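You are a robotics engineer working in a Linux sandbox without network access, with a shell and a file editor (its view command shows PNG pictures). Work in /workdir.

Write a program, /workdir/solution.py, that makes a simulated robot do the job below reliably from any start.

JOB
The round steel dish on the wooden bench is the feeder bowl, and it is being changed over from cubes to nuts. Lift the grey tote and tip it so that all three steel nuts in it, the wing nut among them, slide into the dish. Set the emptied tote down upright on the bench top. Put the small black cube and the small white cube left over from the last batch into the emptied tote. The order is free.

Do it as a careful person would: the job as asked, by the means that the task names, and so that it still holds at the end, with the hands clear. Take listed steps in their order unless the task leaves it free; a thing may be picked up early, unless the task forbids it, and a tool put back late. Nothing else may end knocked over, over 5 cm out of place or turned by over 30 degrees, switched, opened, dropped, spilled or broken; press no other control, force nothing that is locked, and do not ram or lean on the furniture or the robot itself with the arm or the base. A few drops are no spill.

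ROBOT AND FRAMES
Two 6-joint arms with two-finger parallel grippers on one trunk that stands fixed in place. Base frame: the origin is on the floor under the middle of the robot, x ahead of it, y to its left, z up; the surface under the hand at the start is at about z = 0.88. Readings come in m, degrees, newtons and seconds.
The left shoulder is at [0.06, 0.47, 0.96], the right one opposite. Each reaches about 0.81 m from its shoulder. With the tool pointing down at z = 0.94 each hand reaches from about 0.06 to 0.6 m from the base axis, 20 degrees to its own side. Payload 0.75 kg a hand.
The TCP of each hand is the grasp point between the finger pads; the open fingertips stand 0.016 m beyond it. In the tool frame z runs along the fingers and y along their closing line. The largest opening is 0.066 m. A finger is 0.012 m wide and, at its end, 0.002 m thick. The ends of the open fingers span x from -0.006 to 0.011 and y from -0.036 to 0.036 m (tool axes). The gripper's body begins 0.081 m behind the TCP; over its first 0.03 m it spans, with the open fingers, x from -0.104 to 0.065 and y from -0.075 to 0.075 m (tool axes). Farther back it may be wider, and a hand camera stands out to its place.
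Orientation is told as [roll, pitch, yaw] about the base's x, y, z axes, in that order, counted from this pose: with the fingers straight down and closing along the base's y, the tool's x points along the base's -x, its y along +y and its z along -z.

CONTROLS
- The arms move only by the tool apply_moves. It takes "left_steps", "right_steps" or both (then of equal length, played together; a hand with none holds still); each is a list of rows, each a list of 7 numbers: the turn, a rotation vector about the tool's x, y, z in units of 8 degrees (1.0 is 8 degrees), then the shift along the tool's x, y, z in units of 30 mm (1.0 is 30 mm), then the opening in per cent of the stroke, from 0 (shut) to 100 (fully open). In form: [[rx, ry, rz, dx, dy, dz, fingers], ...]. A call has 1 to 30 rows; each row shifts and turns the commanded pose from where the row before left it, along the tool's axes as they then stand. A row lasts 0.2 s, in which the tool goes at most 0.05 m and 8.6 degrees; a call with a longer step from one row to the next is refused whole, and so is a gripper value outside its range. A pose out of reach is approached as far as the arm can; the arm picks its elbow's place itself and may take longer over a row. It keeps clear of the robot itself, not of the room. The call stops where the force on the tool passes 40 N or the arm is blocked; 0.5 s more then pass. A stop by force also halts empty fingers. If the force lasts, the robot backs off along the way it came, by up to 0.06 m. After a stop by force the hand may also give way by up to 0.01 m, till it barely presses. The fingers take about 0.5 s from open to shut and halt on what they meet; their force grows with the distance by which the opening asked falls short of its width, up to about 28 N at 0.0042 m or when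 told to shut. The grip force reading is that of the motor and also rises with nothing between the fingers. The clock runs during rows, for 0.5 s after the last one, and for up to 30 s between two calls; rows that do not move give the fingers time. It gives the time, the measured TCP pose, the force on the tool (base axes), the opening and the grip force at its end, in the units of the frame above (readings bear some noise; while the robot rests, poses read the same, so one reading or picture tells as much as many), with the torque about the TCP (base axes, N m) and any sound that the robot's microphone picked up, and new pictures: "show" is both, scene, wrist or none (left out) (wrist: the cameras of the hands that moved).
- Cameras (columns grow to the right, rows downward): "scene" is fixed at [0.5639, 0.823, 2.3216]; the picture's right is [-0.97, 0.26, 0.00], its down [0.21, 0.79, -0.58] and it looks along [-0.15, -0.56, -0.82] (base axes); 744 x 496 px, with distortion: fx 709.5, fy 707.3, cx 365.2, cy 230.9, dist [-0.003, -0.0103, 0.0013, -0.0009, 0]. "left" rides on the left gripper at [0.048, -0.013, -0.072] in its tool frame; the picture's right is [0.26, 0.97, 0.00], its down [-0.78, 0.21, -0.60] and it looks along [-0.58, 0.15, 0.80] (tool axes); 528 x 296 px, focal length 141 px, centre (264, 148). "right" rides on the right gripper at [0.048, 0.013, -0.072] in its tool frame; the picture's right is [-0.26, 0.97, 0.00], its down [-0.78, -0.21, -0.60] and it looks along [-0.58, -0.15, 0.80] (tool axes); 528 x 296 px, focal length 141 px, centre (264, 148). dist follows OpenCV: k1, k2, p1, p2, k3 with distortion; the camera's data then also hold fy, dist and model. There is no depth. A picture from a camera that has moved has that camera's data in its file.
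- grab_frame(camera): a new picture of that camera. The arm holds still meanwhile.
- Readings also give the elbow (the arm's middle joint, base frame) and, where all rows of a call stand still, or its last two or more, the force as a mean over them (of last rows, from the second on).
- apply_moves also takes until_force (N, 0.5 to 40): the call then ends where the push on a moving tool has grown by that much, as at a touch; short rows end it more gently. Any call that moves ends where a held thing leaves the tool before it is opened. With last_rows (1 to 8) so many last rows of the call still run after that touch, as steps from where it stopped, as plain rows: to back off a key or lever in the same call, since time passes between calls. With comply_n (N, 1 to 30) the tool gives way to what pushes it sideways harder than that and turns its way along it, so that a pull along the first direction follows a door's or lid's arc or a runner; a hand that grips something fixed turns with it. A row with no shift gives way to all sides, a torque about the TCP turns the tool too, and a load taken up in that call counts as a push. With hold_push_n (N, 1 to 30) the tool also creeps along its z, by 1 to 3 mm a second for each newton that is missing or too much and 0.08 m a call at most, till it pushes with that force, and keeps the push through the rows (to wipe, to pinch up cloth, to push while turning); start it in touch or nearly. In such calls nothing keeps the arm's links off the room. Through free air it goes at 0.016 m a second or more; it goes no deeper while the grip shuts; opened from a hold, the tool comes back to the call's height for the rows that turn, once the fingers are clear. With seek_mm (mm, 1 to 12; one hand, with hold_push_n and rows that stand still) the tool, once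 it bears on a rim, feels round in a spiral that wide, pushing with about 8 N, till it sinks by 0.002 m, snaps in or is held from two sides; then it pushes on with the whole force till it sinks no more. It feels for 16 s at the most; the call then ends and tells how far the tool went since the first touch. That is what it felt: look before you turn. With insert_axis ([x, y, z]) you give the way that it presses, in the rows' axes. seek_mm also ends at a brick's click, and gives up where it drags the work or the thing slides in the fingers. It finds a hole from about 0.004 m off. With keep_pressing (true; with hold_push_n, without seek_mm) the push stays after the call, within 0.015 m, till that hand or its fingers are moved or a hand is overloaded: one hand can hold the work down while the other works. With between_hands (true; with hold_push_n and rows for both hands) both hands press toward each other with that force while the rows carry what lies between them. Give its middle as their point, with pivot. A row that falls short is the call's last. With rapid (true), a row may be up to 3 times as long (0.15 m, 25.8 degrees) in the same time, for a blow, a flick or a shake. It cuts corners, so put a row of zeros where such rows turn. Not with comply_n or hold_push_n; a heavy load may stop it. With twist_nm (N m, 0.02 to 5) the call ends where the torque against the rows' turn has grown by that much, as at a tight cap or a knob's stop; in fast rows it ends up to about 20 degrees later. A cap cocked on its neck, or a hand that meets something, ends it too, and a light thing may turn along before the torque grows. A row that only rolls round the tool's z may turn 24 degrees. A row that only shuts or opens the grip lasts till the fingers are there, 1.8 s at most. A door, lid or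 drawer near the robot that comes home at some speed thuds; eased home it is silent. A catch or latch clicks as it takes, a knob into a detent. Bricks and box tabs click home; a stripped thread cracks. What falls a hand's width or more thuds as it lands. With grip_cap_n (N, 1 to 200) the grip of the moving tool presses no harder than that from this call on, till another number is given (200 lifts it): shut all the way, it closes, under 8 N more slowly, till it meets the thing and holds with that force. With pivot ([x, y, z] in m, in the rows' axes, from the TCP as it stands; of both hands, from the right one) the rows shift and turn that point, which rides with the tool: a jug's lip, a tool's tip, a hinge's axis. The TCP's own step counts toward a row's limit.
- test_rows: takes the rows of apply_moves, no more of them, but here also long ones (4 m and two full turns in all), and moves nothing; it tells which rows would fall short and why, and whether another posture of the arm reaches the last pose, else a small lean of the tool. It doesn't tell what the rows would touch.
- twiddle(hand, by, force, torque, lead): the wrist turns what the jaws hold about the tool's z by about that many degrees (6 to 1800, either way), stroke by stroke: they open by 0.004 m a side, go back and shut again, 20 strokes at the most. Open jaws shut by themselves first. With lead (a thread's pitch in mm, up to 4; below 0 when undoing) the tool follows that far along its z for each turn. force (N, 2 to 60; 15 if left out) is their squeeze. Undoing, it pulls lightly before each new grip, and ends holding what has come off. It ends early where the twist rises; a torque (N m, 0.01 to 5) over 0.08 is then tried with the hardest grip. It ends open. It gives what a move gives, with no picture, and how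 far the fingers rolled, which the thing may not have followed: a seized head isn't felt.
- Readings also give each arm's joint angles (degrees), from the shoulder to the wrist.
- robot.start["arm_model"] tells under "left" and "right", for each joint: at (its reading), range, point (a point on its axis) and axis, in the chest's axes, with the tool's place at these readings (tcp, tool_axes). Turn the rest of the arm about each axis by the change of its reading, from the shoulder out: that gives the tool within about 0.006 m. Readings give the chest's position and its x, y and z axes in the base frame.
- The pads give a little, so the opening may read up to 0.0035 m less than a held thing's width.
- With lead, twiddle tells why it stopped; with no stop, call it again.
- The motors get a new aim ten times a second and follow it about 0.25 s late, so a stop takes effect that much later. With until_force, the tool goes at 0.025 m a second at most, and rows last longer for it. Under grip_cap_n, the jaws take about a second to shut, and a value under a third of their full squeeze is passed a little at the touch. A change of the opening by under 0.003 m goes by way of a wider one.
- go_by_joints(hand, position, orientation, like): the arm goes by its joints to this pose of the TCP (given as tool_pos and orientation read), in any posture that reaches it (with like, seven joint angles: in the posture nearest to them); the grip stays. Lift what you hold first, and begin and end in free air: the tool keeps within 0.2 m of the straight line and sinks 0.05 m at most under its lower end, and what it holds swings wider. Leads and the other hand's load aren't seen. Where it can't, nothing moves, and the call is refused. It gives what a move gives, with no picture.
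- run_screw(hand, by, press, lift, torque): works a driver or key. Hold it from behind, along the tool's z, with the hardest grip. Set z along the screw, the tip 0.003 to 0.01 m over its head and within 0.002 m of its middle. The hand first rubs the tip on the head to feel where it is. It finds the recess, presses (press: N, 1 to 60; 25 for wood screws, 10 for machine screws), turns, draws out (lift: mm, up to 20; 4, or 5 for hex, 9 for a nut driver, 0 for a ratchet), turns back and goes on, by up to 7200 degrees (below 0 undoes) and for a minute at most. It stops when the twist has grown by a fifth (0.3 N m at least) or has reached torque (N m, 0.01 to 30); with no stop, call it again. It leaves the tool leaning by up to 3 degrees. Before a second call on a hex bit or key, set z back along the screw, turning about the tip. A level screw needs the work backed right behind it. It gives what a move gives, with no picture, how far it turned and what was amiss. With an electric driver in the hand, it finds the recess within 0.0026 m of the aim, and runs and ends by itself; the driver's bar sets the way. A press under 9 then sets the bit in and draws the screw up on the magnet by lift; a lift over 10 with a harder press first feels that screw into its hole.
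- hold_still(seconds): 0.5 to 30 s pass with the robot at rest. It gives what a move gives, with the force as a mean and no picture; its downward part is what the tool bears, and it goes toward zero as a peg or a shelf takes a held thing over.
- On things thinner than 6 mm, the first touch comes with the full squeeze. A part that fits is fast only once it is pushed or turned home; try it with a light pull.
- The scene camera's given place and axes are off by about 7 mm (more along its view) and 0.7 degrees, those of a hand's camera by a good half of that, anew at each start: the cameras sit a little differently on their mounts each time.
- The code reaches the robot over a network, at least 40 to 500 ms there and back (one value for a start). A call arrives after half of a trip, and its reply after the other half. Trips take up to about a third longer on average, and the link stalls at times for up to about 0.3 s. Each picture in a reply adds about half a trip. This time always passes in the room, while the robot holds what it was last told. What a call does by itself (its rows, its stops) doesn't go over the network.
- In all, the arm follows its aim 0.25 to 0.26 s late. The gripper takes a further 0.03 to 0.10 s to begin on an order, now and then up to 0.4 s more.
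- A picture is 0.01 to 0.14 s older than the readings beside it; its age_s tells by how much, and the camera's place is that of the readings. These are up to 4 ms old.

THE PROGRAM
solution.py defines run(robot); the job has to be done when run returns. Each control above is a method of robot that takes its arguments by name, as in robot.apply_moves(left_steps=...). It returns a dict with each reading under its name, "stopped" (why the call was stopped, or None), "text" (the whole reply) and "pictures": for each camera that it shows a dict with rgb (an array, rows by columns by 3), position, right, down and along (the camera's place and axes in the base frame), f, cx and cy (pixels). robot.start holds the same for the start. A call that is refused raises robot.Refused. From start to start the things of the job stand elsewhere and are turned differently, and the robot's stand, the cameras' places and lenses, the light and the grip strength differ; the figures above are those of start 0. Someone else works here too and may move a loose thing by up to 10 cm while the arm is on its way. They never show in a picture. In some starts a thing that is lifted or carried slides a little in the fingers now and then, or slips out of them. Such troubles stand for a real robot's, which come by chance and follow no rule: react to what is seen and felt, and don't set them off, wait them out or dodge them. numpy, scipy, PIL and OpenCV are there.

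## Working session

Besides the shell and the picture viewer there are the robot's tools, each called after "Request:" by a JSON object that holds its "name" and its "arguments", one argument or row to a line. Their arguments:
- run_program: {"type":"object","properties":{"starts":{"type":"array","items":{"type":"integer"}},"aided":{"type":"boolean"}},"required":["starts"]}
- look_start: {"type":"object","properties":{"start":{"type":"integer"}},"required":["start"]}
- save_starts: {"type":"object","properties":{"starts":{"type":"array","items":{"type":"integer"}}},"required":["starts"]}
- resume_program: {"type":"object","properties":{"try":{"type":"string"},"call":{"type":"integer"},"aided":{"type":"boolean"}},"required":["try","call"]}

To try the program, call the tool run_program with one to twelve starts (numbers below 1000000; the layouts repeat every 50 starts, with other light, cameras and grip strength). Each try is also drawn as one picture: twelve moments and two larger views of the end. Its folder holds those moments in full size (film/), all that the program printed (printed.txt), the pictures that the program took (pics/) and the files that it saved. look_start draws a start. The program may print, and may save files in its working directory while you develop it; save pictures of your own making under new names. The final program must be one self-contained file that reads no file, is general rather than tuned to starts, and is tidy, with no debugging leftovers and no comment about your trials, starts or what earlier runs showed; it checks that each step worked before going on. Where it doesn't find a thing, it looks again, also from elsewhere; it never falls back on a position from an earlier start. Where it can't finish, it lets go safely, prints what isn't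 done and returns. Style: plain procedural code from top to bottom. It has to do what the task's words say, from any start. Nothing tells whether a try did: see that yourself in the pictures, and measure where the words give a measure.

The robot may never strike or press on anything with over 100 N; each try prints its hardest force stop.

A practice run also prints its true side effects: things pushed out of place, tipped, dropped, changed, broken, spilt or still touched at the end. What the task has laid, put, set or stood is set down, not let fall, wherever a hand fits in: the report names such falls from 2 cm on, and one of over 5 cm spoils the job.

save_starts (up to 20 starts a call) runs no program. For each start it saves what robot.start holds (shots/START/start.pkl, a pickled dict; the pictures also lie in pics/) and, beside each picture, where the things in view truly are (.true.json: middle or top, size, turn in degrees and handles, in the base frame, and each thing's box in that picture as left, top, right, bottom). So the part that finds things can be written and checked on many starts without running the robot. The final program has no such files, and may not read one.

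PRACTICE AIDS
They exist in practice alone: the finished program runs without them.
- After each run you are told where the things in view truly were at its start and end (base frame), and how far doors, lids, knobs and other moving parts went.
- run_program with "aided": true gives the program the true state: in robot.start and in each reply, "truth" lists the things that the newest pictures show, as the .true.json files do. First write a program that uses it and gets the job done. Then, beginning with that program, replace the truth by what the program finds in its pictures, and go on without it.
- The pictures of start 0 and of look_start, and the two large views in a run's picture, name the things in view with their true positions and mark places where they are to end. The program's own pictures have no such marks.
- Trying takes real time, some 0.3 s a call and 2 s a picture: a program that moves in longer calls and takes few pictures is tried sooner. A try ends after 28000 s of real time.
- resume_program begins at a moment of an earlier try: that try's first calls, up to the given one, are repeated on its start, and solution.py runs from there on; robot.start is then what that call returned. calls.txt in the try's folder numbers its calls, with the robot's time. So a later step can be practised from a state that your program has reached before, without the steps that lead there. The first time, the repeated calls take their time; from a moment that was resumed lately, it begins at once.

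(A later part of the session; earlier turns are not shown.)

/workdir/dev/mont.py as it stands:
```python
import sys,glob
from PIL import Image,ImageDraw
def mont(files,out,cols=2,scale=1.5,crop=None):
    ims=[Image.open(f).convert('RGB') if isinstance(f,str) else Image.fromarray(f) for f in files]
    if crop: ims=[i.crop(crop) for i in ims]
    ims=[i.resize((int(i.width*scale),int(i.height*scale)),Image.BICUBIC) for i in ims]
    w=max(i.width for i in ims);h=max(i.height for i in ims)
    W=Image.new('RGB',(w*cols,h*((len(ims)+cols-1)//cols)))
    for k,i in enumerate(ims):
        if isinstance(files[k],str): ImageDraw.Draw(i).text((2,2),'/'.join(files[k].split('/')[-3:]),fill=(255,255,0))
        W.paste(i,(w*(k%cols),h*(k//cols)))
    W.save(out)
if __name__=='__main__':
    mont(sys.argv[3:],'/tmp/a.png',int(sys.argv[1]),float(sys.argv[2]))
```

```bash
cd /workdir && cat dev/src/b_vision.py
```

```text
# ---------------------------------------------------------------- shapes
# A shape is a table of edge points: place, direction, the normals of the two
# faces that meet there, and the weight where both faces show. The origin of
# a thing is the middle of its foot.

def edge_point(place, first, second, crease):
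    along = np.cross(first, second)
    return np.r_[place, along / length(along), first, second, crease]


def ring(half_x, half_y, radius, z, step, arc_points):
    """Places and outward normals along a level rectangle with round corners."""
    points = []
    for quarter in range(4):
        frame = turn(90 * quarter * Z)
        out, side = (half_y, half_x) if quarter % 2 else (half_x, half_y)
        count = int(round(2 * (side - radius) / step))
        for i in range(count):
            points.append((frame @ [out, (side - radius) * ((2 * i + 1) / count - 1), z], frame @ X))
        for i in range(arc_points):
            normal = turn(90 * (i + 0.5) / arc_points * Z) @ X
            points.append((frame @ ([out - radius, side - radius, z] + radius * normal), frame @ normal))
    return points


def tote_shape():
    rows = [edge_point(p, Z, n, 0.2) for p, n in ring(0.0995, 0.1495, 0.022, 0.1175, 0.024, 2)]
    rows += [edge_point(p, n, n - 0.2 * Z, 0.7) for p, n in ring(0.0995, 0.1495, 0.022, 0.1093, 0.024, 2)]
    rows += [np.r_[p, np.cross(Z, n), Z, Z, 0.6] for p, n in ring(0.087, 0.137, 0.01, 0.1175, 0.024, 0)]
    rows += [edge_point(p, n - 0.11 * Z, -Z, 0.4) for p, n in ring(0.0893, 0.1395, 0.0145, 0.002, 0.024, 0)]
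    rows += [edge_point(p, turn(-15 * Z) @ n - 0.01 / (0.11 - z) * Z, turn(15 * Z) @ n - 0.01 / (0.11 - z) * Z, 0)
             for z in (0.015, 0.04, 0.065) for p, n in ring(0.0895, 0.14, 0.0145, z, 1, 3)]
    rows += [edge_point(p, -n, Z, 0.6) for p, n in ring(0.0865, 0.1365, 0.01, 0.008, 0.024, 0)]
    return np.float32(rows)


def dish_shape():
    return np.float32([edge_point(p, Z, 0.01 * n - Z, 1)
                       for p, n in ring(DISH_RADIUS, DISH_RADIUS, DISH_RADIUS, DISH_HEIGHT, 1, 12)])


def cube_shape():
    faces = [X, Y, Z, -X, -Y, -Z]
    return np.float32([edge_point(CUBE_HALF * (Z + a + b + along * np.cross(a, b)), a, b, 0.3)
                       for i, a in enumerate(faces) for b in faces[:i] if a @ b == 0
                       for along in (-0.7, -0.35, 0, 0.35, 0.7)])


SHAPE = {"tote": tote_shape(), "dish": dish_shape(), "black cube": cube_shape(), "white cube": cube_shape()}
ENOUGH_IN_SIGHT = {"tote": 0.4, "dish": 0.6, "black cube": 0.75, "white cube": 0.75}
LEAST_MERIT = {"tote": 0.38, "dish": 0.42, "black cube": 0.5, "white cube": 0.5}
LEAST_MERIT_FROM_AFAR = {**LEAST_MERIT, "black cube": 0.6}


# ---------------------------------------------------------------- pictures

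def project(view, points):
    """Columns and rows of points given in the base frame."""
    local = (points - view["position"]) @ view["axes"]
    return local[..., :2] / np.maximum(local[..., 2:], 1e-3) * view["f"] + view["centre"]


def colour_planes(rgb):
    """Log brightness, red against blue, and green against both."""
    red, green, blue = np.log(cv2.GaussianBlur(np.float32(rgb), (0, 0), 0.7) + 6).transpose(2, 0, 1)
    return np.dstack([(red + green + blue) / 3, red - blue, green - (red + blue) / 2])


def wood_colour(rgb):
    """The bench's colour in this camera: the large patch that is warmer than the room."""
    pixels = colour_planes(rgb).reshape(-1, 3)
    pixels = pixels[pixels[:, 0] > np.percentile(pixels[:, 0], 40)]
    warmth = pixels[:, 1] - np.percentile(pixels[:, 1], 30)
    return np.median(pixels[(warmth > 0.2) & (warmth < 0.5)], axis=0)


def past_fingers(view, place, frame, opening):
    """1 where a hand's camera sees past its own fingers and a cube between them."""
    sections = ((0.016, (-0.008, 0.013), (-0.002, 0.006)), (-0.035, (-0.025, 0.018), (0.001, 0.042)),
                (-0.065, (-0.04, 0.015), (0.003, 0.055)))
    mask = np.ones(view["size"], np.float32)
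    for side in (-1, 1):
        corners = np.array([[x, side * (opening / 2 + y), z] for z, xs, ys in sections for x in xs for y in ys])
        cv2.fillConvexPoly(mask, cv2.convexHull(np.int32(project(view, place + corners @ frame.T))), 0)
    if 0.017 < opening < 0.034:
        corners = np.array(list(itertools.product((-0.015, 0.019), (-0.014, 0.014), (-0.008, 0.024))))
        cv2.fillConvexPoly(mask, cv2.convexHull(np.int32(project(view, place + corners @ frame.T))), 0)
    return mask


def edge_distances(rgb, wooden):
    """Distance to the nearest edge for each of 16 edge directions, stacked one below the other."""
    rgb = np.float32(rgb)
    level = cv2.GaussianBlur(rgb.mean(axis=2), (0, 0), 5) + 25
    planes = cv2.GaussianBlur(rgb, (0, 0), 0.9) @ np.float32([[0.33, 0.8], [0.33, 0], [0.33, -0.8]])
    slopes = (cv2.Sobel(planes, cv2.CV_32F, 1, 0) + 1j * cv2.Sobel(planes, cv2.CV_32F, 0, 1)) / 8
    grain = cv2.erode(np.float32(wooden), np.ones((5, 5)))
    slope = np.sqrt((slopes ** 2).sum(axis=2)) / level * (1 - 0.6 * grain)
    edges = cv2.Canny(np.int16(4000 * slope.real), np.int16(4000 * slope.imag), 60, 120, L2gradient=True) > 0
    facing = np.angle(slope) / np.pi * 16
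    alike = [edges & (abs((facing - k + 8) % 16 - 8) < 1.7) for k in range(16)]
    return np.vstack([np.minimum(cv2.distanceTransform(np.uint8(~mask), cv2.DIST_L2, 5), 999) for mask in alike])


def make_view(picture, wood, fingers=None):
    """Prepare a picture for fitting: where each thing's colour is, and where the edges are."""
    rgb, f, cx, cy = (picture[key] for key in ("rgb", "f", "cx", "cy"))
    if "dist" in picture:
        lens, ideal = (np.array([[f, 0, cx], [0, fy, cy], [0, 0, 1]]) for fy in (picture["fy"], f))
        rgb = cv2.undistort(rgb, lens, np.array(picture["dist"], float), None, ideal)
    view = {"position": np.array(picture["position"]), "f": float(f), "centre": (float(cx), float(cy)),
            "axes": np.column_stack([picture[key] for key in ("right", "down", "along")]),
            "size": rgb.shape[:2], "on hand": bool(fingers)}
    view["open"] = past_fingers(view, *fingers) if fingers else np.ones(view["size"], np.float32)
    planes = colour_planes(rgb) - wood
    light, cool, green = planes[..., 0], planes[..., 1] / -0.33, planes[..., 2]
    wooden = (abs(cool) < 0.25) & (abs(green) < 0.05) & (light > -0.7)
    if wooden.mean() > 0.01:
        light = light - float(np.percentile(light[wooden], 65))
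    plain = ramp(cool, 2.0, 1.6) * ramp(abs(green), 0.2, 0.12)
    grey = plain * ramp(cool + 0.6 * np.maximum(0, -0.3 - light), 0.2, 0.5)
    view["light"] = light
    view["tote"] = grey * ramp(light, -1.7, -1.3) * ramp(light, 0.5, 0.25)
    view["dish"] = grey * ramp(light, -1.4, -1.0)
    sheen = 0.7 * grey * ramp(light, -0.1, -0.35)
    view["black cube"] = np.maximum(plain * ramp(cool, -0.5, 0) * ramp(light, -0.5, -0.85), sheen * view["on hand"])
    view["white cube"] = grey * ramp(light, -0.55, -0.3)
    view["edges"] = edge_distances(rgb, wooden)
    return view


# ---------------------------------------------------------------- fitting

def sample(image, columns, rows):
    return cv2.remap(image, columns, rows, cv2.INTER_LINEAR)


def past_rim(eye, floor):
    """By how much the sight lines to points on the tote's floor clear its rim, all in the tote's own axes."""
    share = TOTE_HEIGHT / np.maximum(eye[..., 2:], TOTE_HEIGHT)
    return (TOTE_LIP - abs(floor + share * (eye - floor)))[..., :2].min(axis=-1)


def agreement(view, name, places, frames, blur):
    """For each pose: how well the thing's outline fits the picture, and how much of it is in sight."""
    shape = SHAPE[name]
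    to_camera = np.float32(view["axes"].T @ frames)
    eye = np.float32(np.einsum("nji,nj->ni", frames, view["position"] - places))
    x, y, z = (to_camera @ shape[:, :3].T - to_camera @ eye[..., None]).transpose(1, 0, 2)
    dx, dy, dz = (to_camera @ shape[:, 3:6].T).transpose(1, 0, 2)
    scale = view["f"] / np.maximum(z, 1e-3)
    u, v = x * scale + view["centre"][0], y * scale + view["centre"][1]
    across_u, across_v = dy * z - y * dz, x * dz - dx * z
    first, second = (np.float32(eye @ n.T > (n * shape[:, :3]).sum(axis=1)) for n in (shape[:, 6:9], shape[:, 9:12]))
    in_sight = sample(view["open"], u, v)
    weight = abs(first - second) + first * second * shape[:, 12]
    if name == "tote":
        inner = (abs(shape[:, :2]) < TOTE_LIP[:2]).all(axis=1)
        weight[:, inner] *= past_rim(eye[:, None], shape[inner, :3]) > 0
    shown, outline = weight * in_sight, abs(first - second) * in_sight

    facing = np.round(np.arctan2(across_v, across_u) * (16 / np.pi)) % 16
    on_edge = 1 / (1 + (sample(view["edges"], u, v + facing * view["size"][0]) / blur) ** 2)
    edge_fit = (shown * on_edge).sum(axis=1) / (shown.sum(axis=1) + 1)

    step = (second - first) * (1 + blur) / (np.hypot(across_u, across_v) + 1e-9)
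    within, beyond = (u - step * across_u, v - step * across_v), (u + step * across_u, v + step * across_v)
    inside, outside = sample(view[name], *within), sample(view[name], *beyond)
    if name in CUBES and view["on hand"]:
        lighter = sample(view["light"], *within) - sample(view["light"], *beyond)
        outside *= ramp(lighter if name == "white cube" else -lighter, 0.35, 0.05)
    colour_fit = (outline * inside * (1 - 0.6 * outside)).sum(axis=1) / (outline.sum(axis=1) + 1)
    return edge_fit * (0.25 + 0.75 * colour_fit), shown.sum(axis=1) / (weight.sum(axis=1) + 1e-6)


def refine(view, name, pose, pivot, spread, tries):
    """Evolve the pose that fits best near a guess; gives the pose and its merit, from 0 to 1.

    The seven unknowns are a shift, a spin about the thing's own axis and a
    turn about the pivot; spread holds the likely size of each.
    """
    dice = np.random.default_rng(0)
    genes = dice.normal(size=(tries, 7)) * dice.uniform(0.3, 1.3, (tries, 1))
    widest = np.clip(0.6 * spread[0] * view["f"] / length(pose[0] - view["position"]), 2, 8)
    for blur in np.r_[np.geomspace(widest, 1.2, 22), [1.2] * 6]:
        change = genes * spread
        swing = turn(change[:, 4:])
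        places = pivot + np.einsum("nij,nj->ni", swing, pose[0] + change[:, :3] - pivot)
        frames = swing @ pose[1] @ turn(np.outer(change[:, 3], Z))
        fit, in_sight = agreement(view, name, places, frames, float(blur))
        merit = fit * ramp(in_sight, 0, ENOUGH_IN_SIGHT[name])
        order = np.argsort(0.004 * (genes ** 2).sum(axis=1) - merit * in_sight ** 0.25)[:50]
        a, b, c = genes[dice.choice(order, (3, 250))]
        genes = np.vstack([genes[order], a + 0.6 * (b - c) + dice.normal(size=a.shape) * 0.01 * blur])
    return (places[order[0]], frames[order[0]]), merit[order[0]]


def search(view, name, low, high, yaws):
    """The best few matches, with their merits, for a thing that stands upright within a patch of the bench."""
    step = {"tote": 0.018, "dish": 0.008}.get(name, 0.005)
    columns, rows = np.meshgrid(np.arange(low[0], high[0], step), np.arange(low[1], high[1], step))
    grid = np.column_stack([columns.ravel(), rows.ravel(), np.full(rows.size, BENCH)])
    blur = float(np.clip(0.5 * step * view["f"] / np.median(length(grid - view["position"])), 1.5, 7))
    scores = np.zeros((len(yaws), len(grid)))
    for i, yaw in enumerate(yaws):
        fit, in_sight = agreement(view, name, grid, np.tile(turn(yaw * Z), (len(grid), 1, 1)), blur)
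        scores[i] = fit * ramp(in_sight, 0, ENOUGH_IN_SIGHT[name])
    sway = 3 if view["on hand"] else 1
    spread = [step, step, 0.004 * sway, 6 if name == "tote" else 20, sway, sway, 0]
    matches = []
    while len(matches) < 3 and (not matches or scores.max() > 0.1):
        i, j = np.unravel_index(scores.argmax(), scores.shape)
        scores[:, length(grid - grid[j]) < 0.03] = 0
        matches.append(refine(view, name, (grid[j], turn(yaws[i] * Z)), grid[j], spread, 600))
    return sorted(matches, key=lambda match: -match[1])


def spot(view, name, guess=None, radius=0.05):
    """The pose of a thing on the bench, near a guess or anywhere in the work area, or None."""
    low, high = (guess[0] - radius, guess[0] + radius) if guess else WORK_AREA
    near_yaw = heading(guess[1][:, 0]) if guess else 0
    if name == "tote":
        yaws = near_yaw + np.array([-6, 0, 6]) if guess else np.arange(-90, 90, 10)
    else:
        yaws = [0] if name == "dish" else [0, 22, 45, 67]
    period = 180 if name == "tote" else 90
    for (place, frame), merit in search(view, name, low, high, yaws):
        frame = frame @ turn(period * np.round((near_yaw - heading(frame[:, 0])) / period) * Z)
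        if guess:
            aligned = name != "tote" or length(turn_vector(frame @ guess[1].T)) < 13
            merit = 1.1 * merit * aligned * (length((place - guess[0])[:2]) < 1.2 * radius)
        if merit > (LEAST_MERIT if view["on hand"] else LEAST_MERIT_FROM_AFAR)[name]:
            return place, frame
    return None


def glint(view, place, frame):
    """How far the brightest speck on the tote's floor stands out. Nuts sparkle; plain faces and straight edges don't."""
    lines = np.ones((1, 7)), np.ones((7, 1)), np.eye(7), np.eye(7)[::-1]
    sparkle = np.min([cv2.morphologyEx(view["light"], cv2.MORPH_TOPHAT, np.uint8(line)) for line in lines], axis=0)
    floor = box_points([-0.08, -0.13, 0.009], [0.08, 0.13, 0.009], 0.002)
    floor = floor[past_rim((view["position"] - place) @ frame, floor) > 0.008]
    columns, rows = np.float32(project(view, place + floor @ frame.T)).T
    return sample(sparkle * cv2.erode(view["open"], np.ones((9, 9))), columns[None], rows[None]).max()


def clutter(view, place, frame):
    """The area, in square millimetres, over which things in the dish break its round shading."""
    x, y = np.meshgrid(*[np.arange(-70, 71) / 1000] * 2)
    inside = place + np.dstack([x, y, np.full_like(x, 0.02)]) @ frame.T
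    columns, rows = np.float32(project(view, inside)).transpose(2, 0, 1)
    slope_y, slope_x = np.gradient(cv2.GaussianBlur(sample(view["light"], columns, rows), (0, 0), 1))
    radius = np.hypot(x, y) + 1e-6
    around = np.minimum(abs(slope_x * y - slope_y * x) / radius, 0.06) * (radius < 0.057)
    return (cv2.GaussianBlur(around, (0, 0), 3) > 0.022).sum()
```

```bash
cd /workdir && ls; ls dev; ls -d */015* 2>/dev/null; cat dev/sm.py; cat dev/pv.py; cat dev/lg.py; cat dev/ed.py
```

```text
dev
pics
runs
shots
solution.py
start0
summ.py
build.sh
camerr.py
col.py
e1.py
e2.py
e3.py
e4.py
ed.py
fric.py
kin.py
lg.py
lib0.py
lib1.py
mont.py
plan.py
plan2.py
plan3.py
plan4.py
pv.py
sm.py
src
t1.py
t10.py
t11.py
t12.py
t13.py
t14.py
t15.py
t16.py
t17.py
t18.py
t19.py
t2.py
t20.py
t21.py
t22.py
t23.py
t3.py
t4.py
t5.py
t6.py
t7.py
t8.py
t9.py
tq.py
vt.py
runs/015_start144
runs/015_start145
runs/015_start146
runs/015_start148
runs/015_start149
runs/015_start185
runs/015_start4
runs/015_start7
from vt import *
for p in sorted(glob.glob(f'../runs/{sys.argv[1]}*')):
    d=p.split('/')[-1];L=log(d);O=open(p+'/out.txt').read().split('\n')
    g=lambda k:[round(float(l.split()[1]),3) for l in O if l.startswith('    '+k)]
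    print('==',d,'glint',g('glint'),'clutter',g('clutter'))
    last=None
    for l in O:
        if l.startswith('!!'):
            k=l.split()[2:5]
            if k!=last: print('  ',l[:150])
            last=k
    if 'truth' not in L[0][1]: continue
    dish=truths(L[0][1]['truth'])['dish'];lips=[];nuts=None
    for w,r in L:
        if 'truth' not in r or not r.get('pictures'): continue
        T=truths(r['truth']);dish=T.get('dish',dish)
        if 'see_pour' in w and 'tote' in T and T['tote']['tilt']>103:
            pl,R=true_tote(T['tote'],pose(r,'right')[1]@(DROOP@TOTE_HOLD).T)
            e=pl+R@TOTE_LIP-[*dish['centre'][:2],BENCH+DISH_HEIGHT];lips.append(f"{T['tote']['tilt']:.0f}:{np.int32(e*1000)}")
        if 'nuts_in_dish' in w: nuts=[(int(1000*np.hypot(*np.subtract(t['centre'],dish['centre'])[:2])),t['centre'][2]) for t in r['truth'] if 'nut' in t['name']]
    print('   lip',' '.join(lips[::2]),'nuts',nuts)
from vt import *
def views(d,cam=None,key=''):
    L=log(d);r0=L[0][1]
    for i,(w,r) in enumerate(L[1:]):
        for c in r.get('pictures',{}):
            if (cam is None or c in cam) and key in w: yield w,r,c,r0
def label(im,t): im=im.copy();cv2.putText(im,t,(4,14),0,.5,(255,255,0),1);return im
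if __name__=='__main__':
    d,cam,key,a,b,cols,sc=sys.argv[1:8]
    ims=[label(r['pictures'][c]['rgb'],f"{r['t']:.0f} {c}") for w,r,c,r0 in views(d,cam,key.replace('-','')) if float(a)<=r['t']<=float(b)]
    print(len(ims));mont(ims,'/tmp/a.png',int(cols),float(sc))
from vt import *
d=sys.argv[1];a,b=map(float,sys.argv[2:4]);h=sys.argv[4] if len(sys.argv)>4 else 'right';n=sys.argv[5] if len(sys.argv)>5 else 'tote'
for i,(w,r) in enumerate(log(d)):
    if a<=r['t']<=b:
        T=r.get('truth');T=T if isinstance(T,list) or T is None else T.get('things',T)
        t=truths(T).get(n) if T else None
        print(i,f"{r['t']:.1f}",w[-28:],np.array(r[h+'_tool_pos']),np.array(r[h+'_orientation']),'w',r[h+'_grip_width'],'g',r[h+'_grasp_force'],'F',np.int32(r[h+'_ft_force']),list(r.get('pictures',{})),t and (t['centre'],t['yaw'],t.get('tilt'),t.get('foot_top_z')))
def sub(f,a,b):
    f='/workdir/dev/src/'+{'a':'a_head','b':'b_vision','c':'c_motion','d':'d_job','z':'z_debug'}[f]+'.py'
    s=open(f).read();assert s.count(a)==1,(f,a[:40],s.count(a));open(f,'w').write(s.replace(a,b))
```

```bash
cd /workdir/dev && cat vt.py; cut -c1-220 ../runs/015_start144/out.txt | head -120
```

```text
import pickle,json,glob,time,sys,os
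D=os.path.dirname(os.path.abspath(__file__))
exec(''.join(open(D+'/src/'+f+'.py').read() for f in('a_head','b_vision','c_motion','d_job')))
_mk=make_view
def make_view(p,*a):
    v=_mk(p,*a);v['rgb']=p['rgb'];return v
from mont import mont
np.set_printoptions(precision=3,suppress=True,linewidth=220)
def draw(view,items,scale=2,base=None):
    im=cv2.resize(view['rgb'] if base is None else base,None,fx=scale,fy=scale,interpolation=cv2.INTER_CUBIC)
    for name,m in items:
        s=SHAPE[name];eye=m['frame'].T@(view['position']-m['place'])
        a=((eye-s[:,:3])*s[:,6:9]).sum(1)>0;b=((eye-s[:,:3])*s[:,9:12]).sum(1)>0
        uv=(project(view,m['place']+s[:,:3]@m['frame'].T)+.5)*scale-.5
        for p,i,j,w in zip(uv,a,b,s[:,12]):
            if (i!=j or (i and w>0)) and abs(p).max()<1e4: cv2.circle(im,tuple(int(round(x*8)) for x in p),10,(255,0,0) if i!=j else (0,255,0),-1,cv2.LINE_AA,3)
    return im
def shot(s):
    r=pickle.load(open(f'{D}/../shots/{s}/start.pkl','rb'))
    T=[t for c in('scene','left','right') for t in json.load(open(f'{D}/../shots/{s}/pics/000_{c}.true.json'))['things']]
    return r,truths(T)
def truths(T):
    o={}
    for t in T:
        n={'grey tote':'tote','steel parts dish':'dish'}.get(t['name'])
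        if t['name']=='cube' and t['centre'][1]<.55: n='white cube' if t['centre'][1]>0 else 'black cube'
        if n: o[n]=t
    return o
def pose(r,h): return np.array(r[h+'_tool_pos']),Rotation.from_euler('xyz',r[h+'_orientation'],degrees=True).as_matrix()@DOWN
def mv(r,c,r0): return make_view(r['pictures'][c],wood_colour(r0['pictures'][c]['rgb']),None if c=='scene' else (*pose(r,c),r[c+'_grip_width']))
def log(d): return pickle.load(open(f'{D}/../runs/{d}/log.pkl','rb'))
from scipy.optimize import least_squares
def true_tote(t,R0):
    def f(v):
        R=turn(v)@R0;a=-R[:,1];n=np.hypot(a[0],a[1])
        return np.r_[((np.degrees(np.arctan2(a[1],a[0]))-t['yaw']+180)%360-180)*n,np.degrees(np.arccos(np.clip(R[2,2],-1,1)))-t['tilt'],(np.abs(R[2])@[.2,.3,.12]-np.diff(t['foot_top_z'])[0])*700,v*.03]
    R=turn(least_squares(f,np.full(3,.1)).x)@R0
    return np.array(t['centre'])-.06*R[:,2],R
2.9 let_go/park l [0.111 0.211 1.106] err [0 0 5] lead [ 0  0 -1] F 7 w 0.066 q [ 79 -17  99   0  98   1]
5.5 let_go/park r [ 0.111 -0.209  1.104] err [0 1 4] lead [ 0 -1  0] F 12 w 0.0661 q [ 79 -16  99   0  98   1]
    search tote scene [0.53 0.53 0.3 ] [0.468 0.054 0.883] [0 0 0]
    search dish scene [0.61 0.23 0.19] [ 0.584 -0.233  0.882] [0 0 2]
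    search black cube scene [0.79 0.26 0.19] [ 0.36  -0.172  0.878] [ 0  0 19]
    search white cube scene [0.65 0.32 0.31] [0.511 0.257 0.882] [ 0  0 -7]
10.6 take_tote/close_in r [ 0.372 -0.048  1.097] err [-5 -3  7] lead [ 5  3 -3] F 19 w 0.0661 q [ 47  22  54  15  85 -40]
    search tote wrist [0.65 0.65 0.65] [0.474 0.049 0.881] [ 0  0 -1]
13.4 take_tote/close_in r [0.38  0.009 1.05 ] err [0 0 1] lead [ 0  2 -4] F 14 w 0.0661 q [ 51  32  48  14  79 -37]
    search tote wrist [0.66 0.66 0.62] [0.473 0.057 0.88 ] [ 0  0 -1]
16.4 take_tote/close_in r [0.379 0.05  0.959] err [0 1 0] lead [ 0  0 -8] F 4 w 0.0661 q [ 54  40  51  13  68 -37]
    search tote scene [0.48 0.48 0.48] [0.469 0.054 0.883] [ 0  0 -1]
    search dish scene [0.59 0.25 0.22] [ 0.584 -0.233  0.883] [ 0  0 -3]
    search black cube scene [0.44 0.41 0.41] [ 0.36  -0.171  0.879] [ 0  0 20]
    search white cube scene [0.63 0.33 0.32] [0.51  0.258 0.882] [ 0  0 -7]
    shift [ 0.001 -0.006  0.   ]
!! 24.4 take_tote stopped in row 2 (right hand): the force on the tool passed its limit at 40 N (the readings are from after the stop); the commanded pose is now the me
!! 26.2 take_tote stopped in row 5 (right hand): the force on the tool passed its limit at 40 N (the readings are from after the stop); the commanded pose is now the me
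!!SETBACK in move the right arm is blocked
    free [-0.061 -0.011  0.   ]
    lowered right [ 2 -3  0]
35.0 let_go/set_tote_down r [ 0.314 -0.021  1.057] err [ -3   0 -11] lead [ 3  0 15] F 6 w 0.0659 q [ 56  17  70  12  72 -36]
37.0 let_go/park r [ 0.11  -0.213  1.1  ] err [ 0 -3  0] lead [0 3 3] F 11 w 0.0659 q [ 79 -19 101  -1  95   1]
    search tote scene [0.62 0.62 0.6 ] [0.41  0.037 0.884] [0 0 2]
    search dish scene [0.7  0.24 0.22] [ 0.585 -0.24   0.883] [-1  0 -2]
    search black cube scene [0.27 0.26 0.21] [ 0.355 -0.085  0.88 ] [0 0 4]
    search white cube scene [0.64 0.33 0.3 ] [0.512 0.251 0.882] [ 0  0 -6]
41.5 take_tote/close_in r [ 0.319 -0.076  1.099] err [-5 -8  8] lead [ 5  8 -4] F 16 w 0.0659 q [ 50   9  74  16  77 -43]
    search tote wrist [0.65 0.65 0.64] [0.417 0.037 0.882] [1 0 1]
44.3 take_tote/close_in r [ 0.326 -0.009  1.049] err [1 0 0] lead [ 2  6 -6] F 19 w 0.0659 q [ 54  20  68  15  70 -39]
    search tote wrist [0.65 0.64 0.64] [0.414 0.039 0.881] [0 0 1]
47.2 take_tote/close_in r [0.323 0.029 0.96 ] err [ 0 -1  0] lead [ -3   5 -11] F 19 w 0.0659 q [ 57  28  71  15  59 -39]
    search tote scene [0.55 0.54 0.28] [0.414 0.036 0.883] [0 0 2]
    search dish scene [0.69 0.26 0.22] [ 0.585 -0.239  0.882] [ 0  0 -4]
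    search black cube scene [0.45 0.42 0.38] [ 0.271 -0.17   0.881] [0 0 4]
    search white cube scene [0.62 0.32 0.31] [0.51  0.252 0.884] [ 0  0 -8]
    shift [-0.    -0.008  0.   ]
53.9 take_tote r [0.32  0.03  0.994] err [-2  0 -6] lead [ 2  3 31] F 15 w 0.0049 q [ 60  25  70   6  59 -36]
55.4 take_tote r [0.308 0.01  1.053] err [ -3   0 -16] lead [ 3  0 30] F 14 w 0.0049 q [ 60  21  65   5  70 -35]
58.9 tip_tote r [ 0.348 -0.115  1.138] err [-2  5 -1] lead [ 2 -5 15] F 21 w 0.0049 q [55  4 72 -9 79  1]
63.7 tip_tote r [ 0.404 -0.154  1.183] err [-6 -4 12] lead [6 4 1] F 28 w 0.0049 q [ 46  10  55 -10  90  56]
70.0 tip_tote r [ 0.451 -0.159  1.202] err [ 10   1 -17] lead [-4  2 19] F 24 w 0.0048 q [33  6 64 14 70 70]
73.4 tip_tote r [ 0.448 -0.163  1.235] err [-2 -2  5] lead [-2  5 13] F 6 w 0.0048 q [28  5 61 27 72 84]
75.2 tip_tote r [ 0.525 -0.117  1.245] err [-2 -9 11] lead [2 9 2] F 4 w 0.0048 q [32 12 59 19 46 81]
79.2 tip_tote/watch_dish l [0.527 0.114 1.075] err [-6 -1  4] lead [6 1 0] F 16 w 0.066 q [ 20  25  78  76  59 -95]
80.1 tip_tote/watch_dish l [0.535 0.115 1.056] err [1 0 5] lead [ 4  2 -6] F 5 w 0.066 q [  20   27   79   80   58 -100]
    held True [0.518 0.519] [ 0  0 -6] [5 6 3]
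    search dish wrist [0.7  0.7  0.68] [ 0.582 -0.251  0.89 ] [-2  1 -4]
    dish [ 0.583 -0.247  0.891]
84.0 tip_tote r [ 0.554 -0.134  1.207] err [0 3 2] lead [3 5 0] F 2 w 0.0049 q [25 13 69 44 39 60]
    held True [0.49  0.468] [-2  2 -7] [4 5 2]
    search dish wrist [0.64 0.62 0.6 ] [ 0.581 -0.248  0.891] [-1  1  2]
    dish [ 0.582 -0.246  0.891]
90.9 tip_tote r [ 0.539 -0.175  1.181] err [ 1 -1  0] lead [-8  4 25] F 20 w 0.0049 q [21  5 91 82 31 23]
    held True [0.478 0.478] [-2  7 -8] [4 8 2]
    search dish wrist [0.66 0.64 0.59] [ 0.582 -0.249  0.89 ] [-1  1  0]
    dish [ 0.583 -0.246  0.891]
96.4 tip_tote r [ 0.527 -0.194  1.171] err [0 1 1] lead [-7  2 24] F 20 w 0.0049 q [ 17   3 100 101  37   5]
    held True [0.471 0.47 ] [-1  8 -8] [4 7 2]
    search dish wrist [0.66 0.63 0.6 ] [ 0.582 -0.247  0.891] [-1  1  2]
    dish [ 0.583 -0.245  0.891]
101.6 tip_tote r [ 0.518 -0.221  1.16 ] err [-1  0  2] lead [-6  3 21] F 19 w 0.0049 q [ 14   2 108 115  46  -7]
    held True [0.414 0.414] [ 0  6 -9] [6 7 3]
    search dish wrist [0.64 0.59 0.58] [ 0.583 -0.248  0.89 ] [ 0  1 -4]
    dish [ 0.583 -0.246  0.891]
107.4 tip_tote r [ 0.511 -0.244  1.151] err [ 0  0 -1] lead [3 4 4] F 11 w 0.0049 q [ 10   3 113 123  57 -14]
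    held True [0.408 0.408] [-1  6 -9] [4 7 2]
    search dish wrist [0.56 0.54 0.52] [ 0.58  -0.247  0.891] [0 2 0]
    dish [ 0.582 -0.245  0.891]
110.0 tip_tote r [ 0.504 -0.265  1.147] err [1 1 1] lead [1 3 3] F 2 w 0.0049 q [  8   3 118 130  63 -19]
    held True [0.391 0.393] [ -3   3 -10] [6 4 3]
    search dish wrist [0.63 0.6  0.59] [ 0.582 -0.249  0.89 ] [ 0  2 -2]
    dish [ 0.584 -0.246  0.89 ]
114.4 tip_tote r [ 0.493 -0.288  1.135] err [0 1 0] lead [1 2 2] F 3 w 0.0049 q [  6   8 122 137  79 -24]
    held True [0.456 0.456] [-1  5 -9] [5 7 3]
    search dish wrist [0.6  0.59 0.31] [ 0.585 -0.26   0.888] [-1  1  4]
    dish [ 0.584 -0.252  0.89 ]
116.7 tip_tote r [ 0.487 -0.306  1.125] err [0 0 0] lead [1 1 1] F 2 w 0.0049 q [  4  10 125 137  85 -25]
121.0 tip_tote r [ 0.515 -0.255  1.178] err [  5  -6 -13] lead [-5  6 27] F 15 w 0.0049 q [  9   1 110 120  55  -7]
126.0 set_tote_down/park l [0.109 0.205 1.101] err [-1 -5  0] lead [1 5 3] F 14 w 0.066 q [ 79 -16  99   0  97   1]
132.6 set_tote_down r [ 0.522 -0.127  1.253] err [ -3 -10   7] lead [ 3 10  6] F 27 w 0.0049 q [31 11 58 21 48 79]
135.4 set_tote_down r [ 0.459 -0.162  1.199] err [ 8 -3 -2] lead [-8  3 16] F 22 w 0.0049 q [31  7 63 15 71 69]
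    search dish scene [0.77 0.77 0.16] [ 0.58  -0.233  0.889] [0 0 3]
    search black cube scene [0.82 0.26 0.23] [ 0.36  -0.181  0.878] [ 0  0 18]
    search white cube scene [0.64 0.33 0.32] [0.509 0.251 0.884] [ 0  0 -7]
139.9 set_tote_down r [ 0.392 -0.157  1.2  ] err [-12  -3  17] lead [4 6 0] F 22 w 0.0048 q [ 47   8  56 -10  91  57]
144.8 set_tote_down r [ 0.349 -0.116  1.136] err [ 0 -1 -2] lead [ 0  1 16] F 22 w 0.0048 q [54  5 72 -9 80  2]
    free [-0.004  0.001  0.   ]
148.0 set_tote_down r [0.316 0.028 1.059] err [-2 -7  8] lead [2 7 5] F 25 w 0.0048 q [ 61  23  61   3  69 -30]
    held True [0.505 0.504] [2 0 0] [3 6 1]
151.4 set_tote_down r [0.322 0.037 0.991] err [0 0 0] lead [ 0  4 -2] F 2 w 0.0048 q [ 61  28  65   3  64 -27]
    lowered right [0 1 0]
162.0 set_tote_down r [ 0.318 -0.023  1.062] err [-1  0 -8] lead [ 1  0 12] F 10 w 0.0662 q [ 58  16  69   4  72 -31]
164.4 nuts_in_dish r [ 0.536 -0.254  1.078] err [-3 -2  7] lead [ 3  2 -3] F 20 w 0.0662 q [23 18 63  1 76 -1]
165.4 nuts_in_dish r [ 0.54  -0.253  1.027] err [ 0 -2 14] lead [  0   2 -10] F 6 w 0.0662 q [23 18 73  1 66 -1]
    search dish wrist [0.83 0.83 0.24] [ 0.588 -0.238  0.885] [1 0 7]
    clutter 1174
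169.0 look_into_tote r [ 0.407 -0.052  1.071] err [ 0 -7 11] lead [ 0  7 -7] F 25 w 0.0662 q [ 46  25  53  11  82 -34]
    search tote wrist [0.68 0.68 0.68] [0.415 0.041 0.883] [ 0 -1 -2]
    glint 0.086667016
172.1 let_go/park r [ 0.111 -0.212  1.099] err [ 0 -2  0] lead [0 2 4] F 11 w 0.0662 q [ 79 -18 101   0  95   1]
    search tote scene [0.58 0.58 0.25] [0.409 0.039 0.885] [ 0  0 -1]
    search dish scene [0.71 0.7  0.23] [ 0.582 -0.236  0.887] [0 0 3]
    search black cube scene [0.26 0.24 0.18] [0.265 0.121 0.879] [0 0 6]
    search white cube scene [0.62 0.36 0.32] [0.509 0.25  0.884] [ 0  0 -7]
176.7 stow_cube/locate r [ 0.259 -0.295  1.137] err [-1 -5 -3] lead [1 5 7] F 7 w 0.0662 q [ 44 -21  97  -4  96  32]
    search tote wrist [0.39 0.38 0.35] [0.433 0.017 0.893] [-7 -5 -8]
    search black cube wrist [0.38 0.36 0.34] [ 0.563 -0.272  0.877] [-4  0 22]
179.1 stow_cube/locate r [ 0.384 -0.277  1.145] err [-5 -6  5] lead [ 5  6 -1] F 13 w 0.0662 q [35 -9 86 -8 81 24]
    search tote wrist [0.72 0.68 0.68] [0.418 0.037 0.888] [ 0 -1 -2]
    search black cube wrist [0.36 0.35 0.31] [ 0.512 -0.056  0.88 ] [ 0  1 37]
181.7 stow_cube/locate r [ 0.474 -0.205  1.098] err [-5 -5  7] lead [ 5  5 -3] F 16 w 0.0662 q [31  9 75  2 69 -3]
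    search tote wrist [0.38 0.36 0.32] [0.419 0.046 0.886] [ 0  0 -1]
    search black cube wrist [0.42 0.34 0.3 ] [0.499 0.177 0.878] [ 2  5 71]
185.5 stow_cube/locate/park r [ 0.11  -0.211  1.099] err [ 0 -1  0] lead [0 1 4] F 12 w 0.0662 q [ 79 -18 101  -1  95   1]
187.9 stow_cube/locate l [0.259 0.286 1.137] err [ 0 -3 -3] lead [0 3 7] F 8 w 0.066 q [ 46 -18  94  -4  98  34]
    search tote wrist [0.54 0.54 0.54] [0.415 0.036 0.869] [-2 -1 -1]
    search black cube wrist [0.44 0.38 0.3 ] [ 0.249 -0.011  0.87 ] [-2  2 10]
190.3 stow_cube/locate l [0.384 0.269 1.144] err [-5  0  4] lead [5 0 0] F 15 w 0.066 q [36 -7 84 -9 83 25]
    search tote wrist [0.61 0.61 0.61] [0.413 0.032 0.867] [-2  1 -1]
```

```bash
cd /workdir/dev && cut -c1-200 ../runs/015_start144/out.txt | sed -n 120,190p; python3 pv.py 015_start144 left,right - 100 170 3 1
```

```text
    search tote wrist [0.61 0.61 0.61] [0.413 0.032 0.867] [-2  1 -1]
    search black cube wrist [0.32 0.3  0.25] [ 0.591 -0.322  0.878] [ 4 -3 64]
192.8 stow_cube/locate l [0.476 0.202 1.094] err [-4  2  3] lead [ 4 -2  0] F 19 w 0.066 q [32 10 73  0 72 -2]
    search tote wrist [0.57 0.57 0.38] [0.41  0.032 0.873] [-2  4  0]
    search black cube wrist [0.26 0.25 0.25] [ 0.49  -0.129  0.876] [ 0 -1 17]
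196.7 stow_cube/locate/park l [0.11  0.206 1.1  ] err [ 0 -3  0] lead [0 3 3] F 14 w 0.066 q [ 79 -16  99   0  97   1]
    search tote scene [0.58 0.58 0.24] [0.409 0.04  0.884] [ 0  0 -1]
    search dish scene [0.71 0.23 0.22] [ 0.584 -0.242  0.882] [-1  0  4]
    search black cube scene [0.26 0.23 0.19] [0.264 0.12  0.879] [0 0 7]
    search white cube scene [0.62 0.37 0.33] [0.509 0.251 0.885] [ 0  0 -8]
201.2 stow_cube/locate r [ 0.257 -0.296  1.136] err [-2 -5 -4] lead [2 5 8] F 6 w 0.0662 q [ 44 -21  97  -4  96  32]
    search tote wrist [0.39 0.36 0.36] [0.432 0.014 0.876] [-9  0 -7]
    search black cube wrist [0.41 0.38 0.36] [ 0.2   -0.238  0.889] [ 1 -1  4]
203.5 stow_cube/locate r [ 0.382 -0.279  1.144] err [-8 -9  3] lead [8 9 0] F 13 w 0.0662 q [34 -9 87 -8 80 24]
    search tote wrist [0.68 0.65 0.65] [0.418 0.038 0.888] [ 0  0 -2]
    search black cube wrist [0.38 0.35 0.3 ] [ 0.607 -0.286  0.879] [-4 -1 26]
206.0 stow_cube/locate r [ 0.475 -0.205  1.098] err [-5 -5  8] lead [ 5  5 -4] F 14 w 0.0662 q [31  9 75  2 69 -3]
    search tote wrist [0.38 0.36 0.36] [0.419 0.047 0.886] [ 0  0 -1]
    search black cube wrist [0.45 0.38 0.33] [0.503 0.184 0.875] [ 1  4 71]
209.9 stow_cube/locate/park r [ 0.111 -0.21   1.098] err [ 1  0 -2] lead [-1  0  6] F 13 w 0.0662 q [ 79 -18 101  -1  95   1]
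212.4 stow_cube/locate l [0.259 0.285 1.137] err [-1 -4 -2] lead [1 4 6] F 8 w 0.066 q [ 46 -18  94  -5  98  34]
    search tote wrist [0.55 0.55 0.53] [0.416 0.035 0.869] [-4 -1 -2]
    search black cube wrist [0.47 0.38 0.36] [ 0.249 -0.013  0.868] [-5  1 10]
214.6 stow_cube/locate l [0.384 0.27  1.143] err [-5  0  2] lead [5 0 1] F 15 w 0.066 q [36 -7 85 -9 83 25]
    search tote wrist [0.62 0.62 0.62] [0.413 0.032 0.868] [-2  1 -1]
    search black cube wrist [0.27 0.25 0.25] [ 0.592 -0.321  0.88 ] [ 6 -3 73]
217.0 stow_cube/locate l [0.474 0.199 1.095] err [-5 -1  4] lead [5 1 0] F 18 w 0.066 q [33 11 72  0 72 -1]
    search tote wrist [0.58 0.58 0.38] [0.409 0.035 0.875] [-1  2  0]
    search black cube wrist [0.26 0.26 0.25] [0.543 0.149 0.873] [-4 -1  0]
221.0 stow_cube/locate/park l [0.113 0.206 1.101] err [ 2 -3  0] lead [-2  3  3] F 15 w 0.066 q [ 79 -15  99   0  97   1]
    search tote scene [0.58 0.58 0.34] [0.409 0.04  0.884] [ 0  0 -1]
    search dish scene [0.71 0.71 0.22] [ 0.581 -0.235  0.887] [0 0 3]
    search black cube scene [0.26 0.24 0.18] [0.265 0.121 0.879] [0 0 6]
    search white cube scene [0.63 0.37 0.32] [0.509 0.251 0.884] [ 0  0 -9]
225.4 stow_cube/locate r [ 0.26  -0.295  1.137] err [ 0 -4 -3] lead [0 4 7] F 7 w 0.0662 q [ 44 -20  96  -3  96  32]
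    search tote wrist [0.38 0.38 0.37] [0.433 0.064 0.879] [ 1 -1 -1]
    search black cube wrist [0.68 0.41 0.33] [ 0.353 -0.203  0.882] [  3 -10  21]
229.0 stow_cube/locate/park r [ 0.11  -0.217  1.104] err [ 0 -7  4] lead [0 7 0] F 3 w 0.0662 q [ 79 -20 102  -1  95   2]
    pick right [ 0.     0.5   -0.866]
    put (array([-0.   ,  0.019,  0.029]), array([ 0.   ,  0.5  , -0.866]))
231.9 stow_cube/close_in r [ 0.371 -0.27   1.075] err [-5 -4  4] lead [5 4 0] F 13 w 0.0532 q [ 16   0  92  30  89 -95]
233.0 stow_cube/close_in r [ 0.383 -0.264  1.021] err [5 1 3] lead [ 0  3 -4] F 7 w 0.0532 q [ 17   3  98  30  80 -99]
    search black cube wrist [0.83 0.8 ] [ 0.37  -0.177  0.879] [-1 -2 20]
235.8 stow_cube/close_in r [ 0.372 -0.196  0.944] err [0 0 0] lead [-3  0 -7] F 3 w 0.0532 q [ 28  10 104  31  62 -96]
    search black cube wrist [0.83 0.82 0.17] [ 0.369 -0.177  0.88 ] [-1 -2 18]
237.2 stow_cube/close_in r [ 0.367 -0.175  0.906] err [1 1 0] lead [-4  0 -7] F 6 w 0.0532 q [ 31  14 106  33  55 -96]
240.2 stow_cube r [ 0.362 -0.178  0.936] err [ -5  -3 -18] lead [ 0  2 10] F 8 w 0.024 q [ 31  11 104  31  60 -91]
    put (array([-0.   ,  0.019,  0.029]), array([ 0.   ,  0.5  , -0.866]))
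243.5 stow_cube/close_in r [ 0.403 -0.047  1.073] err [-4 -6 13] lead [ 4  6 -9] F 21 w 0.024 q [ 46  26  51  11  83 -33]
    search tote wrist [0.63 0.62 0.62] [0.414 0.04  0.883] [ 0  0 -2]
245.4 stow_cube/close_in r [ 0.412 -0.013  1.045] err [1 3 3] lead [  2   3 -12] F 6 w 0.024 q [ 46  29  56  19  71 -44]
248.2 stow_cube/close_in r [0.412 0.06  0.925] err [0 0 0] lead [-2  2 -8] F 23 w 0.024 q [ 51  44  51  20  59 -43]
    lowered right [ 0  1 -1]
257.1 stow_cube r [ 0.409 -0.01   1.056] err [  1   0 -10] lead [-1  0 14] F 7 w 0.0382 q [ 46  30  52  20  75 -44]
258.3 stow_cube/look_into_tote r [ 0.409 -0.042  1.06 ] err [ 1 -1  0] lead [-2  0 13] F 10 w 0.0658 q [ 46  29  50  11  83 -32]
    search tote wrist [0.69 0.69 0.69] [0.414 0.041 0.883] [ 0  0 -2]
    search black cube wrist [0.79 0.43 0.35] [0.417 0.059 0.885] [ 0  0 -1]
    in tote black cube [0.002 0.018 0.002]
261.5 let_go/park r [ 0.109 -0.212  1.099] err [ 0 -2 -1] lead [0 2 5] F 11 w 0.0658 q [ 79 -18 102  -1  95   1]
    search tote scene [0.58 0.58 0.24] [0.408 0.039 0.884] [ 0  0 -1]
    search dish scene [0.7  0.23 0.21] [ 0.584 -0.241  0.883] [-1  0  4]
    search black cube scene [0.69 0.26 0.24] [0.412 0.051 0.879] [0 0 1]
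    search white cube scene [0.64 0.35 0.33] [0.509 0.25  0.884] [  0   0 -10]
    pick left [ 0.087 -0.492 -0.866]
    put (array([-0.   , -0.059,  0.029]), array([ 0.   , -0.574, -0.819]))
266.7 stow_cube/close_in l [0.506 0.316 1.075] err [-3  0  4] lead [3 0 0] F 20 w 0.0531 q [  7  19  66  29  91 -82]
267.7 stow_cube/close_in l [0.514 0.316 1.024] err [4 0 6] lead [ 0  0 -7] F 6 w 0.0531 q [  6  19  75  30  82 -87]
    search white cube wrist [0.76 0.76] [0.503 0.252 0.884] [-1  1 -4]
270.2 stow_cube/close_in l [0.504 0.279 0.945] err [ 0  0 -1] lead [-2 -1 -4] F 8 w 0.0531 q [ 11  21  88  32  66 -84]
    search white cube wrist [0.73 0.7 ] [0.505 0.253 0.882] [-2  0 -3]
271.5 stow_cube/close_in l [0.507 0.256 0.908] err [0 0 2] lead [-3 -2 -6] F 7 w 0.0531 q [ 13  24  91  36  57 -87]
6
```

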